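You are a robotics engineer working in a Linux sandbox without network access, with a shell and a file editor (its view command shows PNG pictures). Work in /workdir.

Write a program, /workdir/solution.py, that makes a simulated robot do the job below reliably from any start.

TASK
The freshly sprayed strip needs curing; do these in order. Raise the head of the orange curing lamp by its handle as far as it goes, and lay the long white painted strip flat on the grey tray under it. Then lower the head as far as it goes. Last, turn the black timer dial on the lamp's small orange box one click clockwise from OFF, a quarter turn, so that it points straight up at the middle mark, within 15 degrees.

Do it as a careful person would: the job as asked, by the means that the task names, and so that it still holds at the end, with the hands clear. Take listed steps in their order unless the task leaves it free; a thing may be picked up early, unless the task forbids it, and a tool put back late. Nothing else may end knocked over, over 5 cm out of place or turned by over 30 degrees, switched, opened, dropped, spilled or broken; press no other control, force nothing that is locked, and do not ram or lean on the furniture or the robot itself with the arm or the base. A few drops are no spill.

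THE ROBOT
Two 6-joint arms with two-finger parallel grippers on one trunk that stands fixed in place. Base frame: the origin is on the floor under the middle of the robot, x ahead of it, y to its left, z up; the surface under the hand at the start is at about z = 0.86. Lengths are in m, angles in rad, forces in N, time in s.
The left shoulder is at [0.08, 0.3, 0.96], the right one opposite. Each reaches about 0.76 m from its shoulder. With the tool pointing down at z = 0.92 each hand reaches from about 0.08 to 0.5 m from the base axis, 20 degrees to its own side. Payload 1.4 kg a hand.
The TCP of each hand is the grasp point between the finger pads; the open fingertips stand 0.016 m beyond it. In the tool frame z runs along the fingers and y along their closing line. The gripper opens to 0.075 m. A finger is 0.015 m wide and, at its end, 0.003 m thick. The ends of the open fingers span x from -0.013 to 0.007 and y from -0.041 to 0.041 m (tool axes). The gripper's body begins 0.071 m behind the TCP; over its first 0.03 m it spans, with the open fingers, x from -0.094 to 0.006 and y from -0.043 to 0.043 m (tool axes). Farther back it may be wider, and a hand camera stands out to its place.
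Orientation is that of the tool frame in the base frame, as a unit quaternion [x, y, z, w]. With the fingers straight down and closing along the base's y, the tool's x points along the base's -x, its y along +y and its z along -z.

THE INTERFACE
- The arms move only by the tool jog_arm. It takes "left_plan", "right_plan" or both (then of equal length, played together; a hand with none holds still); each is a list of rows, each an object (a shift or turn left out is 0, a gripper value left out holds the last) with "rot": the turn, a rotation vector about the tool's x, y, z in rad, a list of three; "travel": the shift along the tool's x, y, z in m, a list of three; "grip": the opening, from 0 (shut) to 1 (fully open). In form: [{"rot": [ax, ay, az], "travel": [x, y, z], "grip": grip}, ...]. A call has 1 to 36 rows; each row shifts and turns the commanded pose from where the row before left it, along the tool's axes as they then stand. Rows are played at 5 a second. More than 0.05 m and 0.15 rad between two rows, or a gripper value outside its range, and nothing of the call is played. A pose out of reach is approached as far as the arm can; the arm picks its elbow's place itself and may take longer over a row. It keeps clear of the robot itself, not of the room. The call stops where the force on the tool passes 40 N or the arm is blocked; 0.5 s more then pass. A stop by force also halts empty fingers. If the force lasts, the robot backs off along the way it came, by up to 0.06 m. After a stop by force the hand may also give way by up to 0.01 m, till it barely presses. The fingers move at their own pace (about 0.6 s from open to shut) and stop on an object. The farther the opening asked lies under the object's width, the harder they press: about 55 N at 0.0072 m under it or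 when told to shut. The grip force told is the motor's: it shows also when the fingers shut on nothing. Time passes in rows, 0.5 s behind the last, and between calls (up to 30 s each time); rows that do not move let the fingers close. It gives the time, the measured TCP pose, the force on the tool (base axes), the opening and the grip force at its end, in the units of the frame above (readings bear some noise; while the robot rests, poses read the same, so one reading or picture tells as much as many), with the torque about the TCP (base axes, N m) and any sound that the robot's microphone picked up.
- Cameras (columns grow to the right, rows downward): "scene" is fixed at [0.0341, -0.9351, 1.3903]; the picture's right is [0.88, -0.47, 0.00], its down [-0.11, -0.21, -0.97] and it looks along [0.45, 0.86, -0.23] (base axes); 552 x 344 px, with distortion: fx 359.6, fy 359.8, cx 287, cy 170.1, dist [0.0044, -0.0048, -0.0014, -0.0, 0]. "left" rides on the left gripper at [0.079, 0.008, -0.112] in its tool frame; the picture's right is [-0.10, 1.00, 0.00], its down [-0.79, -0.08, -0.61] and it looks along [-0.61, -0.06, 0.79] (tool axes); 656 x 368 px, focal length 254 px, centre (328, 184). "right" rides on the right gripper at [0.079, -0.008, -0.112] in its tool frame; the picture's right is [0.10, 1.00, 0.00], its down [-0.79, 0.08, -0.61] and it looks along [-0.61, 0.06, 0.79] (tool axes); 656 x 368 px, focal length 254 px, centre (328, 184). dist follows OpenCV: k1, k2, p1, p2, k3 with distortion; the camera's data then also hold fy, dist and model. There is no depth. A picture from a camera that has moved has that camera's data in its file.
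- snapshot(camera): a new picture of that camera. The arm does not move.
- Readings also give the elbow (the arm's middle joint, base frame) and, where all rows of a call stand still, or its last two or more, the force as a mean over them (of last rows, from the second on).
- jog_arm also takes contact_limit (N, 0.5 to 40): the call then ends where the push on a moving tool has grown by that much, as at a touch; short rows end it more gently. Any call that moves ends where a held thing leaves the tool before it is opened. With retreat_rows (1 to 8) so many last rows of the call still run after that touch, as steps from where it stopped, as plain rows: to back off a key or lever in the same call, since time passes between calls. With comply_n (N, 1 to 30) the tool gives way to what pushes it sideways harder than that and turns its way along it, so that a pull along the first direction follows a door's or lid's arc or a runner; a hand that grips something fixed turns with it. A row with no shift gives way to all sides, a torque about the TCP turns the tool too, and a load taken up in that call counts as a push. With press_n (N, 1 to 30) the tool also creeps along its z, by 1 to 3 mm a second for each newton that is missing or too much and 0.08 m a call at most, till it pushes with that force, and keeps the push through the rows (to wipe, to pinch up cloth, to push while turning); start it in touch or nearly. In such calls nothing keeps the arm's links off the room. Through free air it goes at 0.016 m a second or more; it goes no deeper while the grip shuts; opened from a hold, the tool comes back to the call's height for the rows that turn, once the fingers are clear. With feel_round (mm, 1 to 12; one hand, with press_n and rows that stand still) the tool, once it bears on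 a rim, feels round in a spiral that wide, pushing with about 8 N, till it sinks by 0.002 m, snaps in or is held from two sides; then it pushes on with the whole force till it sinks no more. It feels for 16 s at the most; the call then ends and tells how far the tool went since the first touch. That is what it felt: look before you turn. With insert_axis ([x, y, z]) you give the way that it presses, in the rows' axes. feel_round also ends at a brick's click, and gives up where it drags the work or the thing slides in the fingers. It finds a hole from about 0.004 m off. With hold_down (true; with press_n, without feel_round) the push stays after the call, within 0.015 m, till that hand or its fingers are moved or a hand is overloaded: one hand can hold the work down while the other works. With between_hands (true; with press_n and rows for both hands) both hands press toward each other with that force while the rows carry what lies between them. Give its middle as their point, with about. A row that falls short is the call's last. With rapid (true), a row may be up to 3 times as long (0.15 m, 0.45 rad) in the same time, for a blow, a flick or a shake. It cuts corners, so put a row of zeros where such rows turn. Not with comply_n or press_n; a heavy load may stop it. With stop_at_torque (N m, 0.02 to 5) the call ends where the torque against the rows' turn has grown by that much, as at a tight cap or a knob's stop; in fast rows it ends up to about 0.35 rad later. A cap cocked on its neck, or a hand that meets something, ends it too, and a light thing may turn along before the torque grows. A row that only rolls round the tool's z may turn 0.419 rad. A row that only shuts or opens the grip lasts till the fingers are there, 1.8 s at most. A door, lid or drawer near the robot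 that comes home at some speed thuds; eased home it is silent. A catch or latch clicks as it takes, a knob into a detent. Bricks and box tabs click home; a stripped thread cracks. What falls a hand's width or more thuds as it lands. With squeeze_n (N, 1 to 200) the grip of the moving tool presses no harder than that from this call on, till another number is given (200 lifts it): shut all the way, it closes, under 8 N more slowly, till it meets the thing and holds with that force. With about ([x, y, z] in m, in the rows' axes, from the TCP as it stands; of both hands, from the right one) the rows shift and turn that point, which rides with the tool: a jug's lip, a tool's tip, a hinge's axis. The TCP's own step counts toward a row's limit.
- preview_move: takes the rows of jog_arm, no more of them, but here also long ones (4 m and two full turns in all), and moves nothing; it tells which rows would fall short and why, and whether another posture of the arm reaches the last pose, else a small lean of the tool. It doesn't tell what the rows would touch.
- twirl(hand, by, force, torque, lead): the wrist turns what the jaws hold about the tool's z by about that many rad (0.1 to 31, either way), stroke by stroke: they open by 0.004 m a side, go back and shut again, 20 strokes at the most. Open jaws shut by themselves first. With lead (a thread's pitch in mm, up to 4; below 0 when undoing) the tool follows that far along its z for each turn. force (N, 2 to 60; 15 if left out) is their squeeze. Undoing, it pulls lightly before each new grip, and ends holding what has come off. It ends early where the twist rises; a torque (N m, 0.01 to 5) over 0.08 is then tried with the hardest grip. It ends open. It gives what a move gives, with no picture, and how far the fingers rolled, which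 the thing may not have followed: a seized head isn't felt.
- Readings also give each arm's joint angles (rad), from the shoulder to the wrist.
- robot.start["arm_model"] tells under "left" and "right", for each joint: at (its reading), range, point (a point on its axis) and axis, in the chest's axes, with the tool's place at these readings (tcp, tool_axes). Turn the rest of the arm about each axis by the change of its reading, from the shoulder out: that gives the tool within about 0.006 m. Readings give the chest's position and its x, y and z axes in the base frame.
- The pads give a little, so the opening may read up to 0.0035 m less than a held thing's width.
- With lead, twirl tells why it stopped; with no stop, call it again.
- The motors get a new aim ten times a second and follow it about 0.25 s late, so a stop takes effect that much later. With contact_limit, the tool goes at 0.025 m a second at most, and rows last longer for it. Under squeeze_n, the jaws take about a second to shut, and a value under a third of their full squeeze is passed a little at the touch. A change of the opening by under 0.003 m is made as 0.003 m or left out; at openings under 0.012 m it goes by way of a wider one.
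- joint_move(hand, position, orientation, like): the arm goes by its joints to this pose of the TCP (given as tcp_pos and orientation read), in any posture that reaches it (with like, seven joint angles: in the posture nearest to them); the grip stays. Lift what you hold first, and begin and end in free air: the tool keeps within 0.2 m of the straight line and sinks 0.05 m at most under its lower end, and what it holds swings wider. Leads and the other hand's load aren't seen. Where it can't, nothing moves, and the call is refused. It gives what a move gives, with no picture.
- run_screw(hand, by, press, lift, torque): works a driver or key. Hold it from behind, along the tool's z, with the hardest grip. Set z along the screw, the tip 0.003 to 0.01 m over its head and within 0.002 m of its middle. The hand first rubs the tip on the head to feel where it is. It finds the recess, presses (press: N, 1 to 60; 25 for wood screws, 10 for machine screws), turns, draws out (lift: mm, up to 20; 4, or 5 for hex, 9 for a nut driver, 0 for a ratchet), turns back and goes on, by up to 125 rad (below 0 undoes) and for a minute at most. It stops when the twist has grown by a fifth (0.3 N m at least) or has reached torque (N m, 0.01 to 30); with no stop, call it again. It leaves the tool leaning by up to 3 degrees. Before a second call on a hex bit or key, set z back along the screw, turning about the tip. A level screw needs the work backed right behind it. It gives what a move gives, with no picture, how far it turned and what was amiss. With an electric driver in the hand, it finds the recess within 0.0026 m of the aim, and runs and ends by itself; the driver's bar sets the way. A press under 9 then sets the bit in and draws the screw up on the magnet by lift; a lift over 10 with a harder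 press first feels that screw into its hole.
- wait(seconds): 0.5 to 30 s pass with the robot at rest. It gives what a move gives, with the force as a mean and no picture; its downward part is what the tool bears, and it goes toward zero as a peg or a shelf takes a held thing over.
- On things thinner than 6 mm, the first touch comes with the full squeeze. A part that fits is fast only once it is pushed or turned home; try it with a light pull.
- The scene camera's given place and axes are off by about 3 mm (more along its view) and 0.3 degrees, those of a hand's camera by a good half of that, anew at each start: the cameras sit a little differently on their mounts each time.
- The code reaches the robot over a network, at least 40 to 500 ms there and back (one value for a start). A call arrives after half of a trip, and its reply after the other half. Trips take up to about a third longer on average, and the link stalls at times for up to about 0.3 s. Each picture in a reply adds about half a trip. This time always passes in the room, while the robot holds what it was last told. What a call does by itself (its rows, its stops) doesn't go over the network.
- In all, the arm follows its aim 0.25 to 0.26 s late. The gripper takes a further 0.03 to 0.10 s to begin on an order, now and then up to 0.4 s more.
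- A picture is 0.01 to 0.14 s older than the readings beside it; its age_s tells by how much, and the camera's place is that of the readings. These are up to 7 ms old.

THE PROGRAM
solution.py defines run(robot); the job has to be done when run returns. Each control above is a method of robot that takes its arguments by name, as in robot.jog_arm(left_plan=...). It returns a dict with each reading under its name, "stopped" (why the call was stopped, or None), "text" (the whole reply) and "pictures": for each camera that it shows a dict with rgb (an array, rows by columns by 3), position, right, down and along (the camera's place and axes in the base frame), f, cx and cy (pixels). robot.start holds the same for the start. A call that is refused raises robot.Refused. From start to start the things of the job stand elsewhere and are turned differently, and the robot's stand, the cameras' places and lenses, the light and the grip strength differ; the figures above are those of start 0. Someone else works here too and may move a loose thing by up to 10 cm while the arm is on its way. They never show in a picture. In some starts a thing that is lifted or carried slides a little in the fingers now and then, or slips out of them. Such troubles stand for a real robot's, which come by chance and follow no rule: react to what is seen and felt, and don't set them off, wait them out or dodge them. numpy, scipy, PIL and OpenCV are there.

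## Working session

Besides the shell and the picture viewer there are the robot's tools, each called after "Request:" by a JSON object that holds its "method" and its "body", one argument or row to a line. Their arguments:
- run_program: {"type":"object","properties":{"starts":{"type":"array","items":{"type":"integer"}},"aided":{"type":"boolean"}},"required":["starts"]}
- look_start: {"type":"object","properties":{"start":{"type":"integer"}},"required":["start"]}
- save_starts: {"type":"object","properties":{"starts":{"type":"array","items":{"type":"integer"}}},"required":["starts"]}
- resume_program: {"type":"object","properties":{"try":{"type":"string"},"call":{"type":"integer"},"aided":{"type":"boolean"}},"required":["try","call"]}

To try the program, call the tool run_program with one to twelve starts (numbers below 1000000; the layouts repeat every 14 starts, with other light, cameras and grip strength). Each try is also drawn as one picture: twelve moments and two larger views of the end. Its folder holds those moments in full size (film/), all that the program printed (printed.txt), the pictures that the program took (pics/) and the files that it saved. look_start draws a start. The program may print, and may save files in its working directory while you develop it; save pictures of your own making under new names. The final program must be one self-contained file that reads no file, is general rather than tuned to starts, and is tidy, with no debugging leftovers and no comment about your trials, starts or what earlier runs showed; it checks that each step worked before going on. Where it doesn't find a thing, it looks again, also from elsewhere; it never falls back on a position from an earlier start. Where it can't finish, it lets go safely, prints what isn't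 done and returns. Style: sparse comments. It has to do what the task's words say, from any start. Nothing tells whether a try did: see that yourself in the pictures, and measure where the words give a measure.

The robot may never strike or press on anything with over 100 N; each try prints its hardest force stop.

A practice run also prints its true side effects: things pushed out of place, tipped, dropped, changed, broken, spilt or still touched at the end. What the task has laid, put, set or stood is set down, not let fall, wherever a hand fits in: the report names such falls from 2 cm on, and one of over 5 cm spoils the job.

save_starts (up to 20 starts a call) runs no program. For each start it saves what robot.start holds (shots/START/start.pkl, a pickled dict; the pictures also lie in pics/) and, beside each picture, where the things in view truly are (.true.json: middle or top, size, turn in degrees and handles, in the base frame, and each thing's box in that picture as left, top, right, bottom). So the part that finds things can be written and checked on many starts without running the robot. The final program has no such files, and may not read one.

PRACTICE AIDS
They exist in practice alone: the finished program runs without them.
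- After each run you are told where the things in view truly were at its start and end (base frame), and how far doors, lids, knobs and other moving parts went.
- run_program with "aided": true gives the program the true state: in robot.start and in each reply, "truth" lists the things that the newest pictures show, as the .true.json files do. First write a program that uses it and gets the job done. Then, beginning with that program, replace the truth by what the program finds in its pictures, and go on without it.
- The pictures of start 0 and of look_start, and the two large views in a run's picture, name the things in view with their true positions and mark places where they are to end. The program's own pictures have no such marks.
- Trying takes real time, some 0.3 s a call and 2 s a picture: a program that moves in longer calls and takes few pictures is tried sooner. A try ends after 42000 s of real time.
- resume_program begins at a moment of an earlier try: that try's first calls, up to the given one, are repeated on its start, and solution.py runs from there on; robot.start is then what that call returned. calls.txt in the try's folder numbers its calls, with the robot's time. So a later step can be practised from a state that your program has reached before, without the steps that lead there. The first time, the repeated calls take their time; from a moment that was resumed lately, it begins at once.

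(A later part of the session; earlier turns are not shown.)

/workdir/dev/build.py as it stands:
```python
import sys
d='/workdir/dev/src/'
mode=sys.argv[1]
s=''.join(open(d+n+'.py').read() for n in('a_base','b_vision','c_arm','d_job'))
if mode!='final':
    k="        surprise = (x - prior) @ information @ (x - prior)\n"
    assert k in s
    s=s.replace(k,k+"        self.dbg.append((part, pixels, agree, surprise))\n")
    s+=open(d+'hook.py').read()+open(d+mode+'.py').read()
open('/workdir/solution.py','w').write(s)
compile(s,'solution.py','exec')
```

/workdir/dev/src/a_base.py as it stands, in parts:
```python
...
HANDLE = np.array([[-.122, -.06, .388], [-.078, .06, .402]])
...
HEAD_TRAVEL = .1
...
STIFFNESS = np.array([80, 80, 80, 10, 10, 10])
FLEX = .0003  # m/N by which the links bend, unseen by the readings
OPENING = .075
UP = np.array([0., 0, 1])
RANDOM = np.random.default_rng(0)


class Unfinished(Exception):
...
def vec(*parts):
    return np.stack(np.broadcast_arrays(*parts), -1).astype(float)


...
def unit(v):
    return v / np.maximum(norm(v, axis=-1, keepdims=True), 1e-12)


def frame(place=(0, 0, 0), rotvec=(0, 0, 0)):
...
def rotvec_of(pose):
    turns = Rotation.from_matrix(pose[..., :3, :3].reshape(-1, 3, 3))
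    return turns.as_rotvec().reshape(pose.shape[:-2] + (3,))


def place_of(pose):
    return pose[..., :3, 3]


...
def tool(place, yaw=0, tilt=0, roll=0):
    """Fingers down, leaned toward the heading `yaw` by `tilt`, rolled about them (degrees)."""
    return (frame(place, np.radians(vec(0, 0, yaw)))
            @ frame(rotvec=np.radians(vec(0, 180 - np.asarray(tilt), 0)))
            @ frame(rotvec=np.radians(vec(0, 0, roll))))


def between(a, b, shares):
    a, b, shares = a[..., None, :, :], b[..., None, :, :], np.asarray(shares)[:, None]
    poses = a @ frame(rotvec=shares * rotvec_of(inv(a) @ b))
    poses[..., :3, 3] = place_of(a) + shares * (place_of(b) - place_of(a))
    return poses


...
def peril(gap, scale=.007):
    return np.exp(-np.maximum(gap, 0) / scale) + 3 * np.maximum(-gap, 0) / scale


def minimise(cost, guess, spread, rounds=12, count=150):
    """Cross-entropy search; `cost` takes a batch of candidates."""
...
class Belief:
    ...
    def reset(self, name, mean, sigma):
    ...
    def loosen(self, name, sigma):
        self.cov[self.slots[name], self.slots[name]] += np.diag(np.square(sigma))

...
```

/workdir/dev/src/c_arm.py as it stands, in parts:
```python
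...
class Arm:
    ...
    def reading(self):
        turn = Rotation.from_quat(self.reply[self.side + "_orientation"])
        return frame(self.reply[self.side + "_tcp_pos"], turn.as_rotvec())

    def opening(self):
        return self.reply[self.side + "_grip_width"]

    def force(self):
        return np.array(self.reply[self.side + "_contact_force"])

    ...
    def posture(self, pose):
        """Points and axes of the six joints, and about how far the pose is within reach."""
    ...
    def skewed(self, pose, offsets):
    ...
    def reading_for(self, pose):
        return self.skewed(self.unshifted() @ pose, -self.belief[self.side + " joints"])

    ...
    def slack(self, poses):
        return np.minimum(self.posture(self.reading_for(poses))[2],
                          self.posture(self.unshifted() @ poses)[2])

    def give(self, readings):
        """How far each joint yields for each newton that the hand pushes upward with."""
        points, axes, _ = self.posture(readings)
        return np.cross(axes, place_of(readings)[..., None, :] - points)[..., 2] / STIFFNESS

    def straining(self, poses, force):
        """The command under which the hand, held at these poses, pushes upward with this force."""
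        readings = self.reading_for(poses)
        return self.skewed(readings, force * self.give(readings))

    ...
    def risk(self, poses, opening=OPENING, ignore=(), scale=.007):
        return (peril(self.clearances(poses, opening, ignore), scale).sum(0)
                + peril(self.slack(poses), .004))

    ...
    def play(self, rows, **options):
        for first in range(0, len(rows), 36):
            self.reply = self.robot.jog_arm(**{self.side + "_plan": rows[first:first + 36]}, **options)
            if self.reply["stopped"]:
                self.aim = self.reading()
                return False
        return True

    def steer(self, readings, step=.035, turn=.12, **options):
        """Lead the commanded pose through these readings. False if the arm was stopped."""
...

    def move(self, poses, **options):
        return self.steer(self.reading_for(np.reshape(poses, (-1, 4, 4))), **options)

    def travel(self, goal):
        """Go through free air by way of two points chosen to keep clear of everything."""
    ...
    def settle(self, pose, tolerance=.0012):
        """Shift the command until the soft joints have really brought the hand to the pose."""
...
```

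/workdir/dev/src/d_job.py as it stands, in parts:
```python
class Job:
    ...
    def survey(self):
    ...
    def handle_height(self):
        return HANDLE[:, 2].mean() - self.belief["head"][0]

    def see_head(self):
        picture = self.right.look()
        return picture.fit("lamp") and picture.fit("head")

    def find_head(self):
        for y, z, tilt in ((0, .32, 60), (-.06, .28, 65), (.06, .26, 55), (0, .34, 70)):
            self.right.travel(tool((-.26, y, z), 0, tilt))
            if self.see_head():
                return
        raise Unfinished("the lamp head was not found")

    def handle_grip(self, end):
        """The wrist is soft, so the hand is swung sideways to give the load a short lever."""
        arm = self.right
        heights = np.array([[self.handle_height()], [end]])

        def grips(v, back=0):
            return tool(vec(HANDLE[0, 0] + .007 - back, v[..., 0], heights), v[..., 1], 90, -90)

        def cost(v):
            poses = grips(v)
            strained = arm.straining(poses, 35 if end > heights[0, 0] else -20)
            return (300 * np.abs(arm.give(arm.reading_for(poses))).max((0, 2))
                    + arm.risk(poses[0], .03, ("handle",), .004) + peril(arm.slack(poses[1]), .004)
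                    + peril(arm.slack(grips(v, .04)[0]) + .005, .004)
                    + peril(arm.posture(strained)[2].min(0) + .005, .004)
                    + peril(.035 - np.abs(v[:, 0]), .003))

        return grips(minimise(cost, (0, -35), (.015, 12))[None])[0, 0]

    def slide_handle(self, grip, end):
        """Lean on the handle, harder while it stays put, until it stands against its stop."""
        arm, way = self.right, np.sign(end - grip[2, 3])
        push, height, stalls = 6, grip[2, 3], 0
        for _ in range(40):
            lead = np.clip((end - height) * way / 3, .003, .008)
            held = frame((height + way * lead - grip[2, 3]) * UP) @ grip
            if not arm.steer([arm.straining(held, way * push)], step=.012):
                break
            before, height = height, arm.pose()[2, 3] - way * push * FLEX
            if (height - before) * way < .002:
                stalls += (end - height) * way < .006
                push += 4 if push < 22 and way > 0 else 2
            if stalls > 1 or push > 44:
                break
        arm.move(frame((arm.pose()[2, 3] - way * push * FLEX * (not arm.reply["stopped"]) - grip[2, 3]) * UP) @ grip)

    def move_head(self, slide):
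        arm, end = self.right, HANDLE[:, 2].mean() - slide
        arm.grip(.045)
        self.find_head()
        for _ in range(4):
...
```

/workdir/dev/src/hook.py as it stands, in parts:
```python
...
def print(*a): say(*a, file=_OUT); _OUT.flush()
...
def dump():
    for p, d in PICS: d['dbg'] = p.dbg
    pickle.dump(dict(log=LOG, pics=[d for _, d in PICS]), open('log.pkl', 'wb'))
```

```bash
cd /workdir/dev; python3 - <<'E'
import re
s=open('src/d_job.py').read()
a=s.index('    def handle_grip'); 
s=s[:a]+'''    def handle_grip(self, end):
        """The wrist is soft, so the hand is swung sideways to give the load a short lever; the
        elbow is kept bent, as a straight one makes the force reading unsteady."""
        arm = self.right
        heights = np.array([[self.handle_height()], [end]])

        def grips(v, back=0):
            pose = tool(vec(HANDLE[0, 0] + .007 - back, v[..., 0], heights), 0, v[..., 2], -90)
            return pose @ frame(rotvec=np.radians(vec(0, v[..., 1], 0)))

        def cost(v):
            poses = grips(v)
            readings = arm.reading_for(poses)
            strained = arm.straining(poses, 35 if end > heights[0, 0] else -20)
            span = norm(arm.posture(readings)[0][..., 3, :] - arm.base, axis=-1).max(0)
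            return (300 * np.abs(arm.give(readings)).max((0, 2)) + 2 * peril(.53 - span, .03)
                    + arm.risk(poses[0], .03, ("handle",), .004) + peril(arm.slack(poses[1]), .004)
                    + peril(arm.slack(grips(v, .04)[0]) + .005, .004)
                    + peril(arm.posture(strained)[2].min(0) + .005, .004)
                    + peril(.04 - np.abs(v[:, 0]), .003))

        return grips(minimise(cost, (0, 40, 95), (.015, 12, 6))[None])[0, 0]

    def heave(self, grip, end, first, last):
        """One even stroke: take up the force `first`, go to the stop with up to `last`, ease off."""
        arm = self.right
        here = at_height(grip, arm.pose()[2, 3])
        there = at_height(grip, end + .008 * np.sign(last))
        rows = int(min(16, 3 + abs(there[2, 3] - here[2, 3]) / .006))
        shares = np.r_[np.arange(1, rows + 1) / rows, 1]
        load = arm.straining(here, np.linspace(0, first, 9)[1:, None])
        slide = arm.straining(between(here, there, shares), first + (last - first) * shares[:, None])
        ease = arm.straining(at_height(grip, end), np.linspace(last, 0, 7)[1:, None])
        arm.steer([*load, *slide, *ease], step=.045)
        arm.move(at_height(grip, arm.pose()[2, 3]))
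        return abs(arm.pose()[2, 3] - end) < .005

    def move_head(self, slide, forces):
        arm, end = self.right, HANDLE[:, 2].mean() - slide
        forces = iter(forces)
        arm.grip(.045)
        self.find_head()
        for _ in range(4):
            grip = self.handle_grip(end)
            arm.travel(frame((-.05, 0, 0)) @ grip)
            self.see_head()
            grip = at_height(grip, self.handle_height())
            arm.settle(frame((-.035, 0, 0)) @ grip, .003)
            arm.move(grip, step=.015)
            arm.settle(grip, .002)
            arm.grip(0)
            if .008 < arm.opening() < .022:
                any(self.heave(grip, end, *pair) for pair in forces)
            arm.grip(.045)
            self.belief.reset("head", HANDLE[:, 2].mean() - arm.pose()[2, 3], [.012])
            self.belief.loosen("lamp", (.002, .002, 0, .01))
            arm.steer([frame(self.belief.pose("lamp")[:3, 0] * -.055) @ arm.aim])
            arm.regain()
            if not self.see_head():
                self.find_head()
            if abs(self.belief["head"][0] - slide) < .004:
                return
        raise Unfinished("the lamp head does not go to its stop")
'''
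open('src/d_job.py','w').write(s)
s=open('src/a_base.py').read()
s=s.replace('''def between(a, b''','''def at_height(pose, height):
    return frame((height - pose[2, 3]) * UP) @ pose


def between(a, b''')
s=s.replace('''OPENING = .075
''','''OPENING = .075
RAISING = [(26, 30), (31, 34)] + [(35, 36)] * 10  # N at the start and end of each stroke
LOWERING = [(-6, -15), (-15, -21)] + [(-22, -28)] * 4
''')
open('src/a_base.py','w').write(s)
s=open('src/c_arm.py').read()
s=s.replace('''    def move(self, poses''','''    def regain(self):
        """A stop moves the commanded pose; in free air this makes it known again."""
        self.reply = self.robot.joint_move(
            hand=self.side, position=self.reply[self.side + "_tcp_pos"],
            orientation=self.reply[self.side + "_orientation"],
            like=self.reply[self.side + "_joint angles"])

    def move(self, poses''').replace('''        """A stop moves the commanded pose; in free air this makes it known again."""
''','''        """A stop moves the commanded pose; in free air this makes it known again."""
        self.aim = self.reading()
''')
open('src/c_arm.py','w').write(s)
E
cat > src/x1.py <<'E'
def run(robot):
    j=Job(robot);R=j.right;b=j.belief
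    try:
        j.survey();j.move_head(0,RAISING);print('UP');print(R.reply['text'][-300:]);R.play([{},{}]);j.move_head(HEAD_TRAVEL,LOWERING);print('DOWN')
    except Unfinished as e: print('UNFINISHED',e)
    finally: dump()
E
python3 build.py x1
```

```text
(no output)
```

Request:
{"method": "run_program", "body": {
  "starts": [11,2],
  "aided": true
}}

```text
start 11: the program ran to its end; ended at 100 s after 58 calls; force stops 3, the hardest at 40 N; side effects: none; picture: runs/009_start11/film.png
truly, at the start (base frame, m): curing lamp head middle [0.729, -0.22, 1.206], slid to 0.055 (shut 0.0, open 0.1); sprayed toe strip middle [0.687, 0.215, 0.869], turned -167.0 degrees; curing tray top [0.69, -0.22, 0.875], turned -90.0 degrees; curing timer middle [0.559, 0.037, 0.92], turned to -0.0 degrees (shut 0.0, open 180.0); mixer stop button middle [0.531, 0.43, 0.967], slid to -0.0 (shut 0.0, open 0.004); mixer start button middle [0.531, 0.5, 0.967], slid to -0.0 (shut 0.0, open 0.004); bare filler strip middle [0.61, -0.56, 0.869], turned -180.0 degrees; mix time dial middle [0.542, 0.62, 0.988], turned to 60.0 degrees (shut 0.0, open 120.0); brush drawer middle [0.623, 0.1, 0.674], slid to 0.0 (shut 0.0, open 0.32); standoff drawer middle [0.623, -0.5, 0.674], slid to 0.0 (shut 0.0, open 0.32); curing lamp middle [0.73, -0.164, 1.127], turned -90.0 degrees; paint mixer middle [0.69, 0.52, 0.995], turned -90.0 degrees; spray button middle [0.485, -0.713, 0.93], slid to -0.0 (shut 0.0, open 0.004); booth fan switch middle [0.479, -0.713, 1.025], turned to 0.0 degrees (shut 0.0, open 90.0)
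truly, at the end (base frame, m): curing lamp head middle [0.729, -0.22, 1.161], slid to 0.1 (shut 0.0, open 0.1); sprayed toe strip middle [0.687, 0.215, 0.869], turned -167.0 degrees; curing tray top [0.69, -0.22, 0.875], turned -90.0 degrees; curing timer middle [0.559, 0.037, 0.92], turned to 0.0 degrees (shut 0.0, open 180.0); curing lamp middle [0.73, -0.164, 1.127], turned -90.0 degrees; mixer stop button middle [0.531, 0.43, 0.967], slid to -0.0 (shut 0.0, open 0.004); mixer start button middle [0.531, 0.5, 0.967], slid to -0.0 (shut 0.0, open 0.004); bare filler strip middle [0.61, -0.56, 0.869], turned -180.0 degrees
truly, parts that move: curing lamp head slides from 0 (shut) to 100 (open) mm: 55 at the start, 2.8 to 100 on the way, 100 at the end; curing timer turns from 0 (shut) to 180 (open) degrees: -0 at the start, -0 to -0 on the way, 0 at the end; mixer stop button slides from 0 (shut) to 4 (open) mm: -0 at the start, -0 to -0 on the way, -0 at the end; mixer start button slides from 0 (shut) to 4 (open) mm: -0 at the start, -0 to -0 on the way, -0 at the end; mix time dial turns from 0 (shut) to 120 (open) degrees: 60 at the start, 60 to 60 on the way, 60 at the end; brush drawer slides from 0 (shut) to 320 (open) mm: 0 at the start, 0 to 0 on the way, 0 at the end; standoff drawer slides from 0 (shut) to 320 (open) mm: 0 at the start, 0 to 0 on the way, 0 at the end; spray button slides from 0 (shut) to 4 (open) mm: -0 at the start, -0 to -0 on the way, -0 at the end

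start 2: the program ran to its end; ended at 64 s after 36 calls; force stops 1, the hardest at 40 N; side effects: none; picture: runs/009_start2/film.png
truly, at the start (base frame, m): curing lamp head middle [0.729, -0.17, 1.206], slid to 0.055 (shut 0.0, open 0.1); sprayed toe strip middle [0.6, 0.257, 0.869], turned -10.0 degrees; curing tray top [0.69, -0.17, 0.875], turned -90.0 degrees; curing timer middle [0.559, 0.087, 0.92], turned to -0.0 degrees (shut 0.0, open 180.0); bare filler strip middle [0.61, -0.51, 0.869], turned -180.0 degrees; brush drawer middle [0.623, 0.15, 0.674], slid to 0.0 (shut 0.0, open 0.32); standoff drawer middle [0.623, -0.45, 0.674], slid to 0.0 (shut 0.0, open 0.32); spray button middle [0.485, -0.663, 0.93], slid to -0.0 (shut 0.0, open 0.004); booth fan switch middle [0.479, -0.663, 1.025], turned to 0.0 degrees (shut 0.0, open 90.0); curing lamp middle [0.73, -0.114, 1.127], turned -90.0 degrees; paint mixer middle [0.69, 0.57, 0.995], turned -90.0 degrees
truly, at the end (base frame, m): curing lamp head middle [0.729, -0.17, 1.161], slid to 0.1 (shut 0.0, open 0.1); sprayed toe strip middle [0.6, 0.257, 0.869], turned -10.0 degrees; curing tray top [0.69, -0.17, 0.875], turned -90.0 degrees; curing timer middle [0.559, 0.087, 0.92], turned to 0.0 degrees (shut 0.0, open 180.0); curing lamp middle [0.73, -0.114, 1.127], turned -90.0 degrees; bare filler strip middle [0.61, -0.51, 0.869], turned -180.0 degrees
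truly, parts that move: curing lamp head slides from 0 (shut) to 100 (open) mm: 55 at the start, 0 to 100 on the way, 100 at the end; curing timer turns from 0 (shut) to 180 (open) degrees: -0 at the start, -0 to -0 on the way, 0 at the end; brush drawer slides from 0 (shut) to 320 (open) mm: 0 at the start, 0 to 0 on the way, 0 at the end; standoff drawer slides from 0 (shut) to 320 (open) mm: 0 at the start, 0 to 0 on the way, 0 at the end; spray button slides from 0 (shut) to 4 (open) mm: -0 at the start, -0 to -0 on the way, -0 at the end; booth fan switch turns from 0 (shut) to 90 (open) degrees: 0 at the start, 0 to 0 on the way, 0 at the end
```

```bash
cd /workdir; cut -c1-170 runs/009_start11/dev.txt | sed -n '9,62p'; echo; cut -c1-170 runs/009_start2/dev.txt | sed -n '9,34p'
```

```text
  r t11.3 n7 at [-261.8    1.2  319.2] lag [-1.7  1.3 -0.9] [0.  0.4 0. ] F [-4.2 -2.7 -7. ] w45.0  
    pic 3 lamp OK q0.91 n120 s6 [ 687.2 -218.3  857.7] [0.5]
    pic 3 head OK q1.00 n69 s1 [55.2] []
  r t16.8 n16 at [-165.1  -14.7  340.1] lag [-0.1 -2.3  0.4] [-0.1  0.2  0.1] F [-2.  -2.5  0.1] w45.0  
    pic 4 lamp OK q0.92 n74 s1 [ 689.3 -216.1  858.9] [0.7]
    pic 4 head OK q0.93 n30 s1 [55.1] []
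  r t18.3 n2 at [-152.3  -10.3  342.6] lag [-2.5 -0.3  3. ] [-0.1 -0.1 -0. ] F [-4.6 -2.7 -0.3] w45.0  
  r t19.3 n2 at [-150.1  -11.4  339.9] lag [-2.6  0.6  2.9] [ 0.2 -0.5 -0.3] F [-3.  -1.1  0.2] w45.0  
  r t20.7 n4 at [-120.   -13.1  341.8] lag [-5.  -0.7  1.9] [ 0.3 -0.2 -0.3] F [-5.2 -1.8 -1.7] w45.0  
  r t21.7 n2 at [-114.9  -11.9  340.5] lag [-4.9 -0.3  2.4] [ 0.4 -0.4 -0.3] F [-5.8 -2.6 -1.1] w45.0  
  r t23.1 n3 at [-113.8  -11.3  340.3] lag [-3.8  0.3  2.3] [ 0.4 -0.4  0. ] F [-4.1 -2.5  0.3] w13.8  
  r t26.7 n29 at [-114.2  -11.6  349.7] lag [  0.5   0.6 -45.3] [ 0.2  1.4 -0.4] F [-0.2 -0.3 -2.6] w13.8 stopped in row 15 (right hand): the force on the tool passed its
  r t27.7 n2 at [-114.   -11.5  349.5] lag [ 1.   0.9 -0.1] [-0.1  0.4 -0. ] F [ 2.6  0.  -0.1] w13.8  
  r t30.4 n27 at [-114.7  -11.7  350.7] lag [ -0.1   0.4 -44.3] [0.1 0.  0.1] F [-2.5 -1.  -4.4] w13.8 stopped in row 11 (right hand): the arm was blocked; the commanded 
  r t31.4 n2 at [-114.3  -10.8  350.5] lag [ 0.7  1.6 -0.2] [0.  0.  0.2] F [0.3 0.  0. ] w13.8  
  r t33.9 n27 at [-115.   -10.6  352.6] lag [ -0.4   1.5 -42.4] [0.3 0.1 0.3] F [-5.4 -3.1 -5. ] w13.8 stopped in row 10 (right hand): the arm was blocked; the commanded 
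  r t34.9 n2 at [-114.5  -10.7  352.4] lag [ 0.5  1.6 -0.2] [-0.  -0.2  0.1] F [ 1.4 -0.6 -1.3] w13.8  
  r t37.4 n27 at [-114.9   -9.8  352.8] lag [ -0.4   2.2 -42.2] [ 0.1 -0.4  0.5] F [-3.9 -4.3 -4.8] w13.8 stopped in row 10 (right hand): the arm was blocked; the command
  r t38.4 n2 at [-114.3  -11.1  352.8] lag [0.7 1.3 0. ] [ 0.1 -0.4  0.3] F [ 3.   0.5 -0.8] w13.8  
  r t41.0 n27 at [-115.   -10.3  354.8] lag [ -0.4   1.8 -40.2] [ 0.2 -0.4  0.6] F [-4.2 -3.9 -5.4] w13.8 stopped in row 10 (right hand): the arm was blocked; the command
  r t42.0 n2 at [-114.4  -10.9  354.3] lag [ 0.5  1.4 -0.6] [-0.1 -0.4  0.3] F [-3.2 -3.7 -2.9] w13.8  
  r t44.5 n27 at [-115.1  -10.3  355.8] lag [ -0.5   1.8 -39.2] [ 0.2 -0.4  0.6] F [-3.1 -5.2 -4.9] w13.8 stopped in row 10 (right hand): the arm was blocked; the command
  r t45.5 n2 at [-114.4  -11.2  355.4] lag [ 0.6  1.2 -0.4] [ 0.1 -0.3  0.2] F [-2.3 -2.6 -3.4] w13.8  
  r t48.1 n26 at [-115.2  -10.3  361.8] lag [ -0.6   1.8 -33.2] [ 0.1 -0.6  0.6] F [-1.7 -3.1 -3.4] w13.8 stopped in row 10 (right hand): the arm was blocked; the command
  r t49.1 n2 at [-114.8  -11.1  361.6] lag [ 0.2  1.2 -0.2] [ 0.  -0.6  0.5] F [-1.3 -1.2 -1.7] w13.8  
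  r t51.7 n25 at [-115.3  -10.1  366.2] lag [ -0.6   2.  -28.8] [ 0.2 -0.6  0.9] F [-2.9 -3.2 -3.3] w13.8 stopped in row 10 (right hand): the arm was blocked; the command
  r t52.8 n2 at [-114.9  -10.9  365.8] lag [ 0.   1.4 -0.3] [ 0.  -0.5  0.6] F [-4.6 -3.8 -3.8] w13.8  
  r t55.4 n25 at [-115.8  -11.2  376.3] lag [ -1.1   0.9 -18.7] [ 0.1 -1.   1. ] F [-2.7 -1.1 -4.5] w13.8 stopped in row 10 (right hand): the force on the tool passed its
  r t56.5 n2 at [-114.9  -11.1  376.3] lag [-0.   1.2 -0. ] [ 0.1 -0.7  0.3] F [-3.7 -2.3 -3.4] w13.8  
  r t59.0 n23 at [-115.7  -11.6  382.9] lag [ -0.9   0.6 -12.1] [ 0.2 -0.9  0.8] F [-5.  -1.9 -5.6] w13.8 stopped in row 10 (right hand): the arm was blocked; the command
  r t60.0 n2 at [-115.   -11.3  382.6] lag [-0.1  1.  -0.2] [ 0.2 -0.7  0.3] F [-6.5 -3.7 -4. ] w13.8  
  r t62.6 n22 at [-116.1  -11.9  388. ] lag [-1.2  0.3 -7. ] [ 0.3 -0.7  0.4] F [-6.2 -4.8 -8.2] w13.8 stopped in row 10 (right hand): the arm was blocked; the commanded 
  r t63.6 n2 at [-115.3  -11.2  387.5] lag [-0.4  1.1 -0.6] [ 0.1 -0.7  0.3] F [-2.7 -1.8 -3.3] w13.8  
  r t66.2 n21 at [-116.4  -11.4  394.5] lag [-1.4  0.8 -0.5] [ 0.2 -0.9  0.8] F [-5.2 -4.8 -6.1] w13.8 stopped in row 10 (right hand): the force on the tool passed its li
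  r t67.2 n2 at [-115.2  -11.3  393.7] lag [-0.2  1.  -0.8] [ 0.2 -0.5  0.2] F [-5.2 -3.6 -4. ] w13.8  
  r t68.7 n3 at [-116.7  -11.4  398.2] lag [-1.8  0.8  3.5] [-0.2 -0.7 -0.1] F [ 0.3  0.2 -0.9] w44.7  
  r t69.9 n3 at [-167.1  -12.1  398.5] lag [2.3 0.1 3.3] [-0.4 -0.8  0.2] F [4.2 2.8 1.5] w44.7  
    pic 5 lamp OK q0.92 n72 s1 [ 689.  -217.2  858.7] [0.6]
    pic 5 head OK q0.97 n32 s1 [2.1] []
UP

right_grip_width: 0.0447
right_gripper_force: 0.0
right_joint angles: [0.534, 0.365, 0.0, 1.443, -0.785, 2.901, -1.925]
right_elbow: [0.1581, -0.2419, 1.207]
chest position: [0.0001, -0.0001, 0.96]
chest axes: [[1.0, 0.0, 0.0], [0.0, 1.0, 0.0], [0.0, 0.0, 1.0]]
stops so far: 12, the hardest at 40 N
  r t72.4 n2 at [-167.   -11.9  397.7] lag [ 0.  -0.6 -0.9] [-0.1  0.2 -0.1] F [-1.8 -2.  -1.2] w44.7  
  r t73.6 n3 at [-167.   -11.9  397.8] lag [ 0.  -0.6 -0.8] [-0.1  0.2 -0.1] F [-2.  -2.1 -0.9] w44.7  
  r t77.6 n15 at [-260.4   -0.8  320. ] lag [-0.4 -0.8 -0. ] [-0.7  0.2 -0.2] F [1.7 1.4 3.7] w44.7  
    pic 6 lamp OK q0.93 n110 s4 [ 688.5 -218.2  858.6] [0.5]
    pic 6 head OK q0.90 n49 s3 [2.3] []
  r t82.2 n15 at [-168.1  -14.7  392.7] lag [-3.1 -1.   0. ] [ 0.   0.3 -0.1] F [-4.6 -2.7 -2. ] w44.7  

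  r t11.7 n7 at [-262.4   -4.   314.9] lag [-2.5 -3.9 -5.1] [-0.1  0.7  0. ] F [ 0.4 -0.7  0.6] w45.0  
    pic 3 lamp OK q0.94 n127 s4 [ 689.6 -163.2  861.5] [1.]
    pic 3 head OK q0.99 n67 s2 [55.4] []
  r t17.2 n15 at [-168.3  -25.   338.6] lag [-3.3  0.6 -1.1] [0.2 0.3 0.1] F [-3.  -2.4 -1.5] w45.0  
    pic 4 lamp OK q0.90 n77 s1 [ 689.7 -164.9  860.6] [0.9]
    pic 4 head OK q0.97 n30 s1 [55.2] []
  r t18.8 n2 at [-151.3  -26.9  343.7] lag [-4.6 -0.6  2.8] [ 0.4 -0.  -0.3] F [-5.7 -1.9 -1. ] w45.0  
  r t19.9 n2 at [-148.4  -24.9  341. ] lag [-3.   0.2  3.9] [ 0.4 -0.4 -0.2] F [0.1 1.3 1.1] w45.0  
  r t21.4 n4 at [-120.9  -26.1  341.7] lag [-5.9 -0.6  1.8] [ 0.  -0.4  0.1] F [-4.8 -3.  -2. ] w45.0  
  r t22.5 n2 at [-114.   -25.4  340. ] lag [-4.8 -0.2  2. ] [ 0.3 -0.2  0.1] F [-4.9 -2.8 -1.2] w45.0  
  r t24.1 n3 at [-113.9  -25.4  338.2] lag [-4.7 -0.2  0.2] [ 0.3 -0.1 -0.2] F [-7.  -3.4 -0.3] w13.7  
  r t29.0 n29 at [-115.1  -25.1  394.9] lag [-0.   0.5 -0.1] [ 0.1 -0.3  0.8] F [-2.1 -2.7 -3.9] w13.7 stopped in row 21 (right hand): the force on the tool passed its li
  r t30.1 n2 at [-114.9  -25.6  394.7] lag [ 0.2  0.  -0.1] [ 0.1 -0.2  0.5] F [-0.6 -1.5 -2.8] w13.7  
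  r t31.6 n3 at [-115.1  -25.3  394.8] lag [-0.1  0.3 -0. ] [-0.3  0.   0.4] F [-3.9 -3.9 -2.5] w44.5  
  r t32.9 n3 at [-169.3  -23.9  398.9] lag [0.6 1.7 3.3] [-0.  -0.8  0.3] F [4.1 2.5 2.1] w44.5  
    pic 5 lamp OK q0.91 n78 s1 [ 688.6 -163.7  860.5] [1.]
    pic 5 head OK q0.97 n30 s1 [-0.2] []
UP

right_grip_width: 0.0445
right_gripper_force: 0.0
right_joint angles: [0.602, 0.407, 0.0, 1.4, -0.803, 2.883, -1.904]
right_elbow: [0.1628, -0.2289, 1.202]
chest position: [-0.0001, -0.0001, 0.9598]
chest axes: [[1.0, 0.0, 0.0], [0.0, 1.0, 0.0], [0.0, 0.0, 1.0]]
stops so far: 1, the hardest at 40 N
```

```bash
cd /workdir/dev; cat > src/x2.py <<'E'
def run(robot):
    j=Job(robot);R=j.right;b=j.belief
    try:
        j.survey();j.move_head(0,RAISING);print('UP')
        g=j.handle_grip(.4);g=at_height(g,.395)
        R.move(frame((-.05,0,0))@g);R.settle(frame((-.035,0,0))@g,.003);R.move(g,step=.015);R.settle(g,.003);R.grip(0)
        T=R.reading_for(g);P,A,_=R.posture(T);out=unit((place_of(T)-R.base)*[1,1,0]);print(R.give(T)*1000)
        def st(F,bb): return R.skewed(T,np.cross(A,place_of(T)-P)@(F*(UP+bb*out))/STIFFNESS)
        for F,bb,n in((24,0,8),(28,0,8),(31,0,8),(34,0,8),(37,0,8),(34,-.2,8),(34,.2,8),(37,0,20),(37,-.2,20),(37,.2,20)):
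            rows=[]
            aim=R.aim
            for f in np.linspace(0,F,n+1)[1:]:
                p=st(f,bb);c=inv(aim)@p;aim=p;rows.append({"travel":place_of(c).tolist(),"rot":rotvec_of(c).tolist()})
            R.aim=aim;print('TEST',F,bb,n)
            R.play(rows+[{}]*5);print('   mean',R.reply.get('right_mean force'),R.reply['right_joint angles'])
            if not R.reply['stopped'] and abs(R.force()[2])>12: R.steer([T],step=.03)
            R.play([{},{}]);R.regain();R.steer([T])
    except Unfinished as e: print('UNFINISHED',e)
    finally: dump()
E
python3 build.py x2
```

```text
(no output)
```

Request:
{"method": "run_program", "body": {
  "starts": [12,1]
}}

```text
start 12: the program ran to its end; ended at 104 s after 66 calls; force stops 2, the hardest at 40 N; side effects: ir lamp head is still touched; picture: runs/010_start12/film.png
truly, at the start (base frame, m): curing lamp head middle [0.729, -0.22, 1.206], slid to 0.055 (shut 0.0, open 0.1); sprayed toe strip middle [0.63, 0.154, 0.869], turned -174.0 degrees; curing timer middle [0.559, 0.037, 0.92], turned to -0.0 degrees (shut 0.0, open 180.0); mixer stop button middle [0.531, 0.43, 0.967], slid to -0.0 (shut 0.0, open 0.004); mixer start button middle [0.531, 0.5, 0.967], slid to -0.0 (shut 0.0, open 0.004); bare filler strip middle [0.61, -0.56, 0.869], turned -180.0 degrees; brush drawer middle [0.623, 0.1, 0.674], slid to 0.0 (shut 0.0, open 0.32); mix time dial middle [0.542, 0.62, 0.988], turned to 60.0 degrees (shut 0.0, open 120.0); standoff drawer middle [0.623, -0.5, 0.674], slid to 0.0 (shut 0.0, open 0.32); curing lamp middle [0.73, -0.164, 1.127], turned -90.0 degrees; paint mixer middle [0.69, 0.52, 0.995], turned -90.0 degrees; spray button middle [0.485, -0.713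, 0.93], slid to -0.0 (shut 0.0, open 0.004); booth fan switch middle [0.479, -0.713, 1.025], turned to 0.0 degrees (shut 0.0, open 90.0)
truly, at the end (base frame, m): curing lamp head middle [0.73, -0.22, 1.261], slid to 0.0003 (shut 0.0, open 0.1); sprayed toe strip middle [0.63, 0.154, 0.869], turned -174.0 degrees; curing timer middle [0.559, 0.036, 0.92], turned to 0.0 degrees (shut 0.0, open 180.0); mixer stop button middle [0.531, 0.43, 0.967], slid to -0.0 (shut 0.0, open 0.004); mixer start button middle [0.531, 0.5, 0.967], slid to -0.0 (shut 0.0, open 0.004); curing lamp middle [0.73, -0.164, 1.127], turned -90.0 degrees
truly, parts that move: curing lamp head slides from 0 (shut) to 100 (open) mm: 55 at the start, 0 to 58.3 on the way, 0.3 at the end; curing timer turns from 0 (shut) to 180 (open) degrees: -0 at the start, -0 to -0 on the way, 0 at the end; mixer stop button slides from 0 (shut) to 4 (open) mm: -0 at the start, -0 to -0 on the way, -0 at the end; mixer start button slides from 0 (shut) to 4 (open) mm: -0 at the start, -0 to -0 on the way, -0 at the end; brush drawer slides from 0 (shut) to 320 (open) mm: 0 at the start, 0 to 0 on the way, 0 at the end; mix time dial turns from 0 (shut) to 120 (open) degrees: 60 at the start, 60 to 60 on the way, 60 at the end; standoff drawer slides from 0 (shut) to 320 (open) mm: 0 at the start, 0 to 0 on the way, 0 at the end; spray button slides from 0 (shut) to 4 (open) mm: -0 at the start, -0 to -0 on the way, -0 at the end

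start 1: the program ran to its end; ended at 138 s after 73 calls; force stops 1, the hardest at 40 N; side effects: ir lamp head is still touched; picture: runs/010_start1/film.png
truly, at the start (base frame, m): curing lamp head middle [0.629, -0.22, 1.206], slid to 0.055 (shut 0.0, open 0.1); sprayed toe strip middle [0.485, 0.24, 0.869], turned -177.0 degrees; curing tray top [0.59, -0.22, 0.875], turned -90.0 degrees; curing timer middle [0.459, 0.037, 0.92], turned to -0.0 degrees (shut 0.0, open 180.0); bare filler strip middle [0.51, -0.56, 0.869], turned -180.0 degrees; curing lamp middle [0.63, -0.164, 1.127], turned -90.0 degrees; standoff drawer middle [0.523, -0.5, 0.674], slid to 0.0 (shut 0.0, open 0.32); brush drawer middle [0.523, 0.1, 0.674], slid to 0.0 (shut 0.0, open 0.32); paint mixer middle [0.59, 0.52, 0.995], turned -90.0 degrees; booth fan switch middle [0.379, -0.713, 1.025], turned to 0.0 degrees (shut 0.0, open 90.0)
truly, at the end (base frame, m): curing lamp head middle [0.629, -0.22, 1.261], slid to 0.0001 (shut 0.0, open 0.1); sprayed toe strip middle [0.485, 0.24, 0.869], turned -177.0 degrees; curing tray top [0.59, -0.22, 0.875], turned -90.0 degrees; curing timer middle [0.459, 0.037, 0.92], turned to 0.0 degrees (shut 0.0, open 180.0); mixer stop button middle [0.431, 0.43, 0.967], slid to -0.0 (shut 0.0, open 0.004); curing lamp middle [0.63, -0.164, 1.127], turned -90.0 degrees; paint mixer middle [0.59, 0.52, 0.995], turned -90.0 degrees; paint mixer lid middle [0.628, 0.52, 1.14], turned to -0.0 degrees (shut 0.0, open 100.0)
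truly, parts that move: curing lamp head slides from 0 (shut) to 100 (open) mm: 55 at the start, 0 to 55.2 on the way, 0.1 at the end; curing timer turns from 0 (shut) to 180 (open) degrees: -0 at the start, -0 to -0 on the way, 0 at the end; standoff drawer slides from 0 (shut) to 320 (open) mm: 0 at the start, 0 to 0 on the way, 0 at the end; brush drawer slides from 0 (shut) to 320 (open) mm: 0 at the start, 0 to 0 on the way, 0 at the end; booth fan switch turns from 0 (shut) to 90 (open) degrees: 0 at the start, 0 to 0 on the way, 0 at the end; paint mixer lid turns from 0 (shut) to 100 (open) degrees: -0 at the start, -0 to -0 on the way, -0 at the end; mixer stop button slides from 0 (shut) to 4 (open) mm: -0 at the start, -0 to -0 on the way, -0 at the end
```

```bash
cd /workdir; for s in 12 1; do grep -A2 "TEST" runs/010_start$s/dev.txt | grep -v '^--' | sed 's/at \[[^]]*\]//; s/(right hand)//' | cut -c1-150; echo; done
```

```text
TEST 24 0 8
  r t44.2 n13  lag [  45.8   21.6 -124.9] [-1.5 19.7 -7.1] F [-3.8 -2.6 -1.9] w13.8 stopped in row 13 : the arm was blocked; the commanded pose is  
   mean [5.12, 3.85, -16.73] [0.476, 0.562, 0.0, 1.129, -0.517, 2.869, -1.836]
TEST 28 0 8
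  r t50.6 n13  lag [  57.5   26.3 -144.1] [-1.1 22.9 -7.7] F [-6.  -4.4 -5.2] w13.5 stopped in row 13 : the arm was blocked; the commanded pose is  
   mean [5.14, 3.91, -21.32] [0.476, 0.56, 0.0, 1.124, -0.504, 2.869, -1.826]
TEST 31 0 8
  r t57.0 n13  lag [  67.    30.  -155.1] [-1.1 24.7 -7.9] F [-7.4 -4.9 -7. ] w13.5 stopped in row 13 : the arm was blocked; the commanded pose is  
   mean [2.29, 1.96, -27.02] [0.476, 0.557, 0.0, 1.121, -0.51, 2.861, -1.827]
TEST 34 0 8
  r t62.3 n13  lag [  77.2   33.9 -169.2] [-0.9 27.4 -8. ] F [-8.5 -5.4 -9.3] w13.8 stopped in row 10 : the arm was blocked; the commanded pose is  
   mean [12.82, 8.04, -24.51] [0.475, 0.552, 0.0, 1.121, -0.489, 2.859, -1.815]
TEST 37 0 8
  r t67.6 n13  lag [  88.4   38.4 -183. ] [-1.  30.  -8.4] F [-4.4 -5.4 -5.6] w13.8 stopped in row 10 : the arm was blocked; the commanded pose is  
   mean [-0.76, 0.19, -35.33] [0.476, 0.55, 0.0, 1.122, -0.483, 2.857, -1.812]
TEST 34 -0.2 8
  r t72.8 n13  lag [  97.    48.6 -166.6] [-5.8 28.6 -3.3] F [-7.9 -4.6 -8.9] w13.8 stopped in row 10 : the arm was blocked; the commanded pose is  
   mean [8.93, 2.81, -31.57] [0.476, 0.546, 0.0, 1.126, -0.475, 2.854, -1.805]
TEST 34 0.2 8
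  r t79.2 n13  lag [  57.7   17.6 -169.5] [  3.4  26.2 -12.6] F [-4.1 -3.5 -5.4] w13.8 stopped in row 13 : the arm was blocked; the commanded pose is 
   mean [-4.97, -0.38, -30.79] [0.475, 0.552, 0.0, 1.124, -0.496, 2.857, -1.817]
TEST 37 0 20
  r t86.7 n25  lag [  88.5   38.4 -183.2] [-0.8 29.9 -8.2] F [-5.4 -6.1 -7.3] w13.8 stopped in row 21 : the arm was blocked; the commanded pose is  
   mean None [0.476, 0.548, 0.0, 1.124, -0.485, 2.855, -1.81]
TEST 37 -0.2 20
  r t93.8 n25  lag [ 109.7   54.1 -179.8] [-6.  30.7 -3.5] F [-6.4 -5.7 -6.7] w13.8 stopped in row 19 : the arm was blocked; the commanded pose is  
   mean None [0.475, 0.548, 0.0, 1.127, -0.49, 2.855, -1.813]
TEST 37 0.2 20
  r t101.5 n25  lag [  67.2   20.8 -184.6] [  4.1  28.6 -13.3] F [-1.3 -3.  -2.4] w13.8 stopped in row 22 : the force on the tool passed its limit at 
   mean [-15.58, -6.98, -38.19] [0.476, 0.553, 0.0, 1.124, -0.503, 2.857, -1.82]

TEST 24 0 8
  r t50.5 n13  lag [ 27.3  16.3 -91.2] [-2.7 14.9 -6.4] F [  3.8   2.9 -17.3] w13.8  
   mean [3.3, 2.21, -17.76] [0.586, 0.161, 0.0, 1.653, -0.661, 2.889, -1.834]
TEST 28 0 8
  r t59.2 n13  lag [  34.6   19.5 -106.1] [-2.9 17.5 -6.9] F [  4.9   1.5 -22.7] w13.8  
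   mean [5.23, 2.46, -22.36] [0.586, 0.155, 0.0, 1.656, -0.663, 2.882, -1.831]
TEST 31 0 8
  r t68.1 n13  lag [  41.3   22.7 -117.4] [-2.9 19.4 -7.5] F [  0.1   0.7 -29. ] w13.8  
   mean [0.2, 0.39, -29.56] [0.585, 0.155, 0.0, 1.656, -0.665, 2.882, -1.833]
TEST 34 0 8
  r t77.0 n13  lag [  48.    25.8 -128.6] [-2.9 21.4 -8.1] F [ -3.2  -1.4 -33.8] w13.8  
   mean [-3.94, -1.28, -34.96] [0.585, 0.157, 0.0, 1.656, -0.674, 2.88, -1.838]
TEST 37 0 8
  r t85.3 n13  lag [  57.    32.  -146.6] [-3.2 24.7 -8.4] F [ 1.4 -1.  -2.9] w13.8 stopped in row 11 : the force on the tool passed its limit at 4 
   mean [-1.22, -2.88, -37.5] [0.588, 0.161, 0.0, 1.656, -0.628, 2.887, -1.803]
TEST 34 -0.2 8
  r t92.1 n13  lag [  63.9   40.3 -124.5] [-7.1 21.7 -3.8] F [  8.5   0.4 -29.6] w13.8  
   mean [9.12, 0.57, -29.86] [0.586, 0.154, 0.0, 1.656, -0.665, 2.889, -1.831]
TEST 34 0.2 8
  r t101.1 n13  lag [  31.9   11.  -131.3] [  1.   21.  -12.1] F [ -6.3  -2.5 -31.5] w13.8  
   mean [-6.97, -2.12, -32.71] [0.588, 0.157, 0.0, 1.66, -0.681, 2.873, -1.841]
TEST 37 0 20
  r t112.3 n25  lag [  55.1   29.2 -139.8] [-2.9 23.6 -8.2] F [  1.7   0.8 -31.9] w13.8  
   mean [1.51, 0.79, -31.84] [0.585, 0.152, 0.0, 1.655, -0.66, 2.88, -1.827]
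TEST 37 -0.2 20
  r t123.2 n25  lag [  75.3   47.5 -140.9] [-7.9 24.8 -3.2] F [ 0.  -0.4 -4.3] w13.8 stopped in row 23 : the arm was blocked; the commanded pose is  
   mean [6.46, 0.24, -37.86] [0.586, 0.154, 0.0, 1.66, -0.611, 2.88, -1.789]
TEST 37 0.2 20
  r t132.5 n25  lag [  38.3   12.2 -143.4] [  1.2  23.3 -12.8] F [ -6.1  -1.1 -34.7] w13.8  
   mean [-6.32, -1.06, -35.14] [0.586, 0.152, 0.0, 1.66, -0.67, 2.868, -1.833]
```

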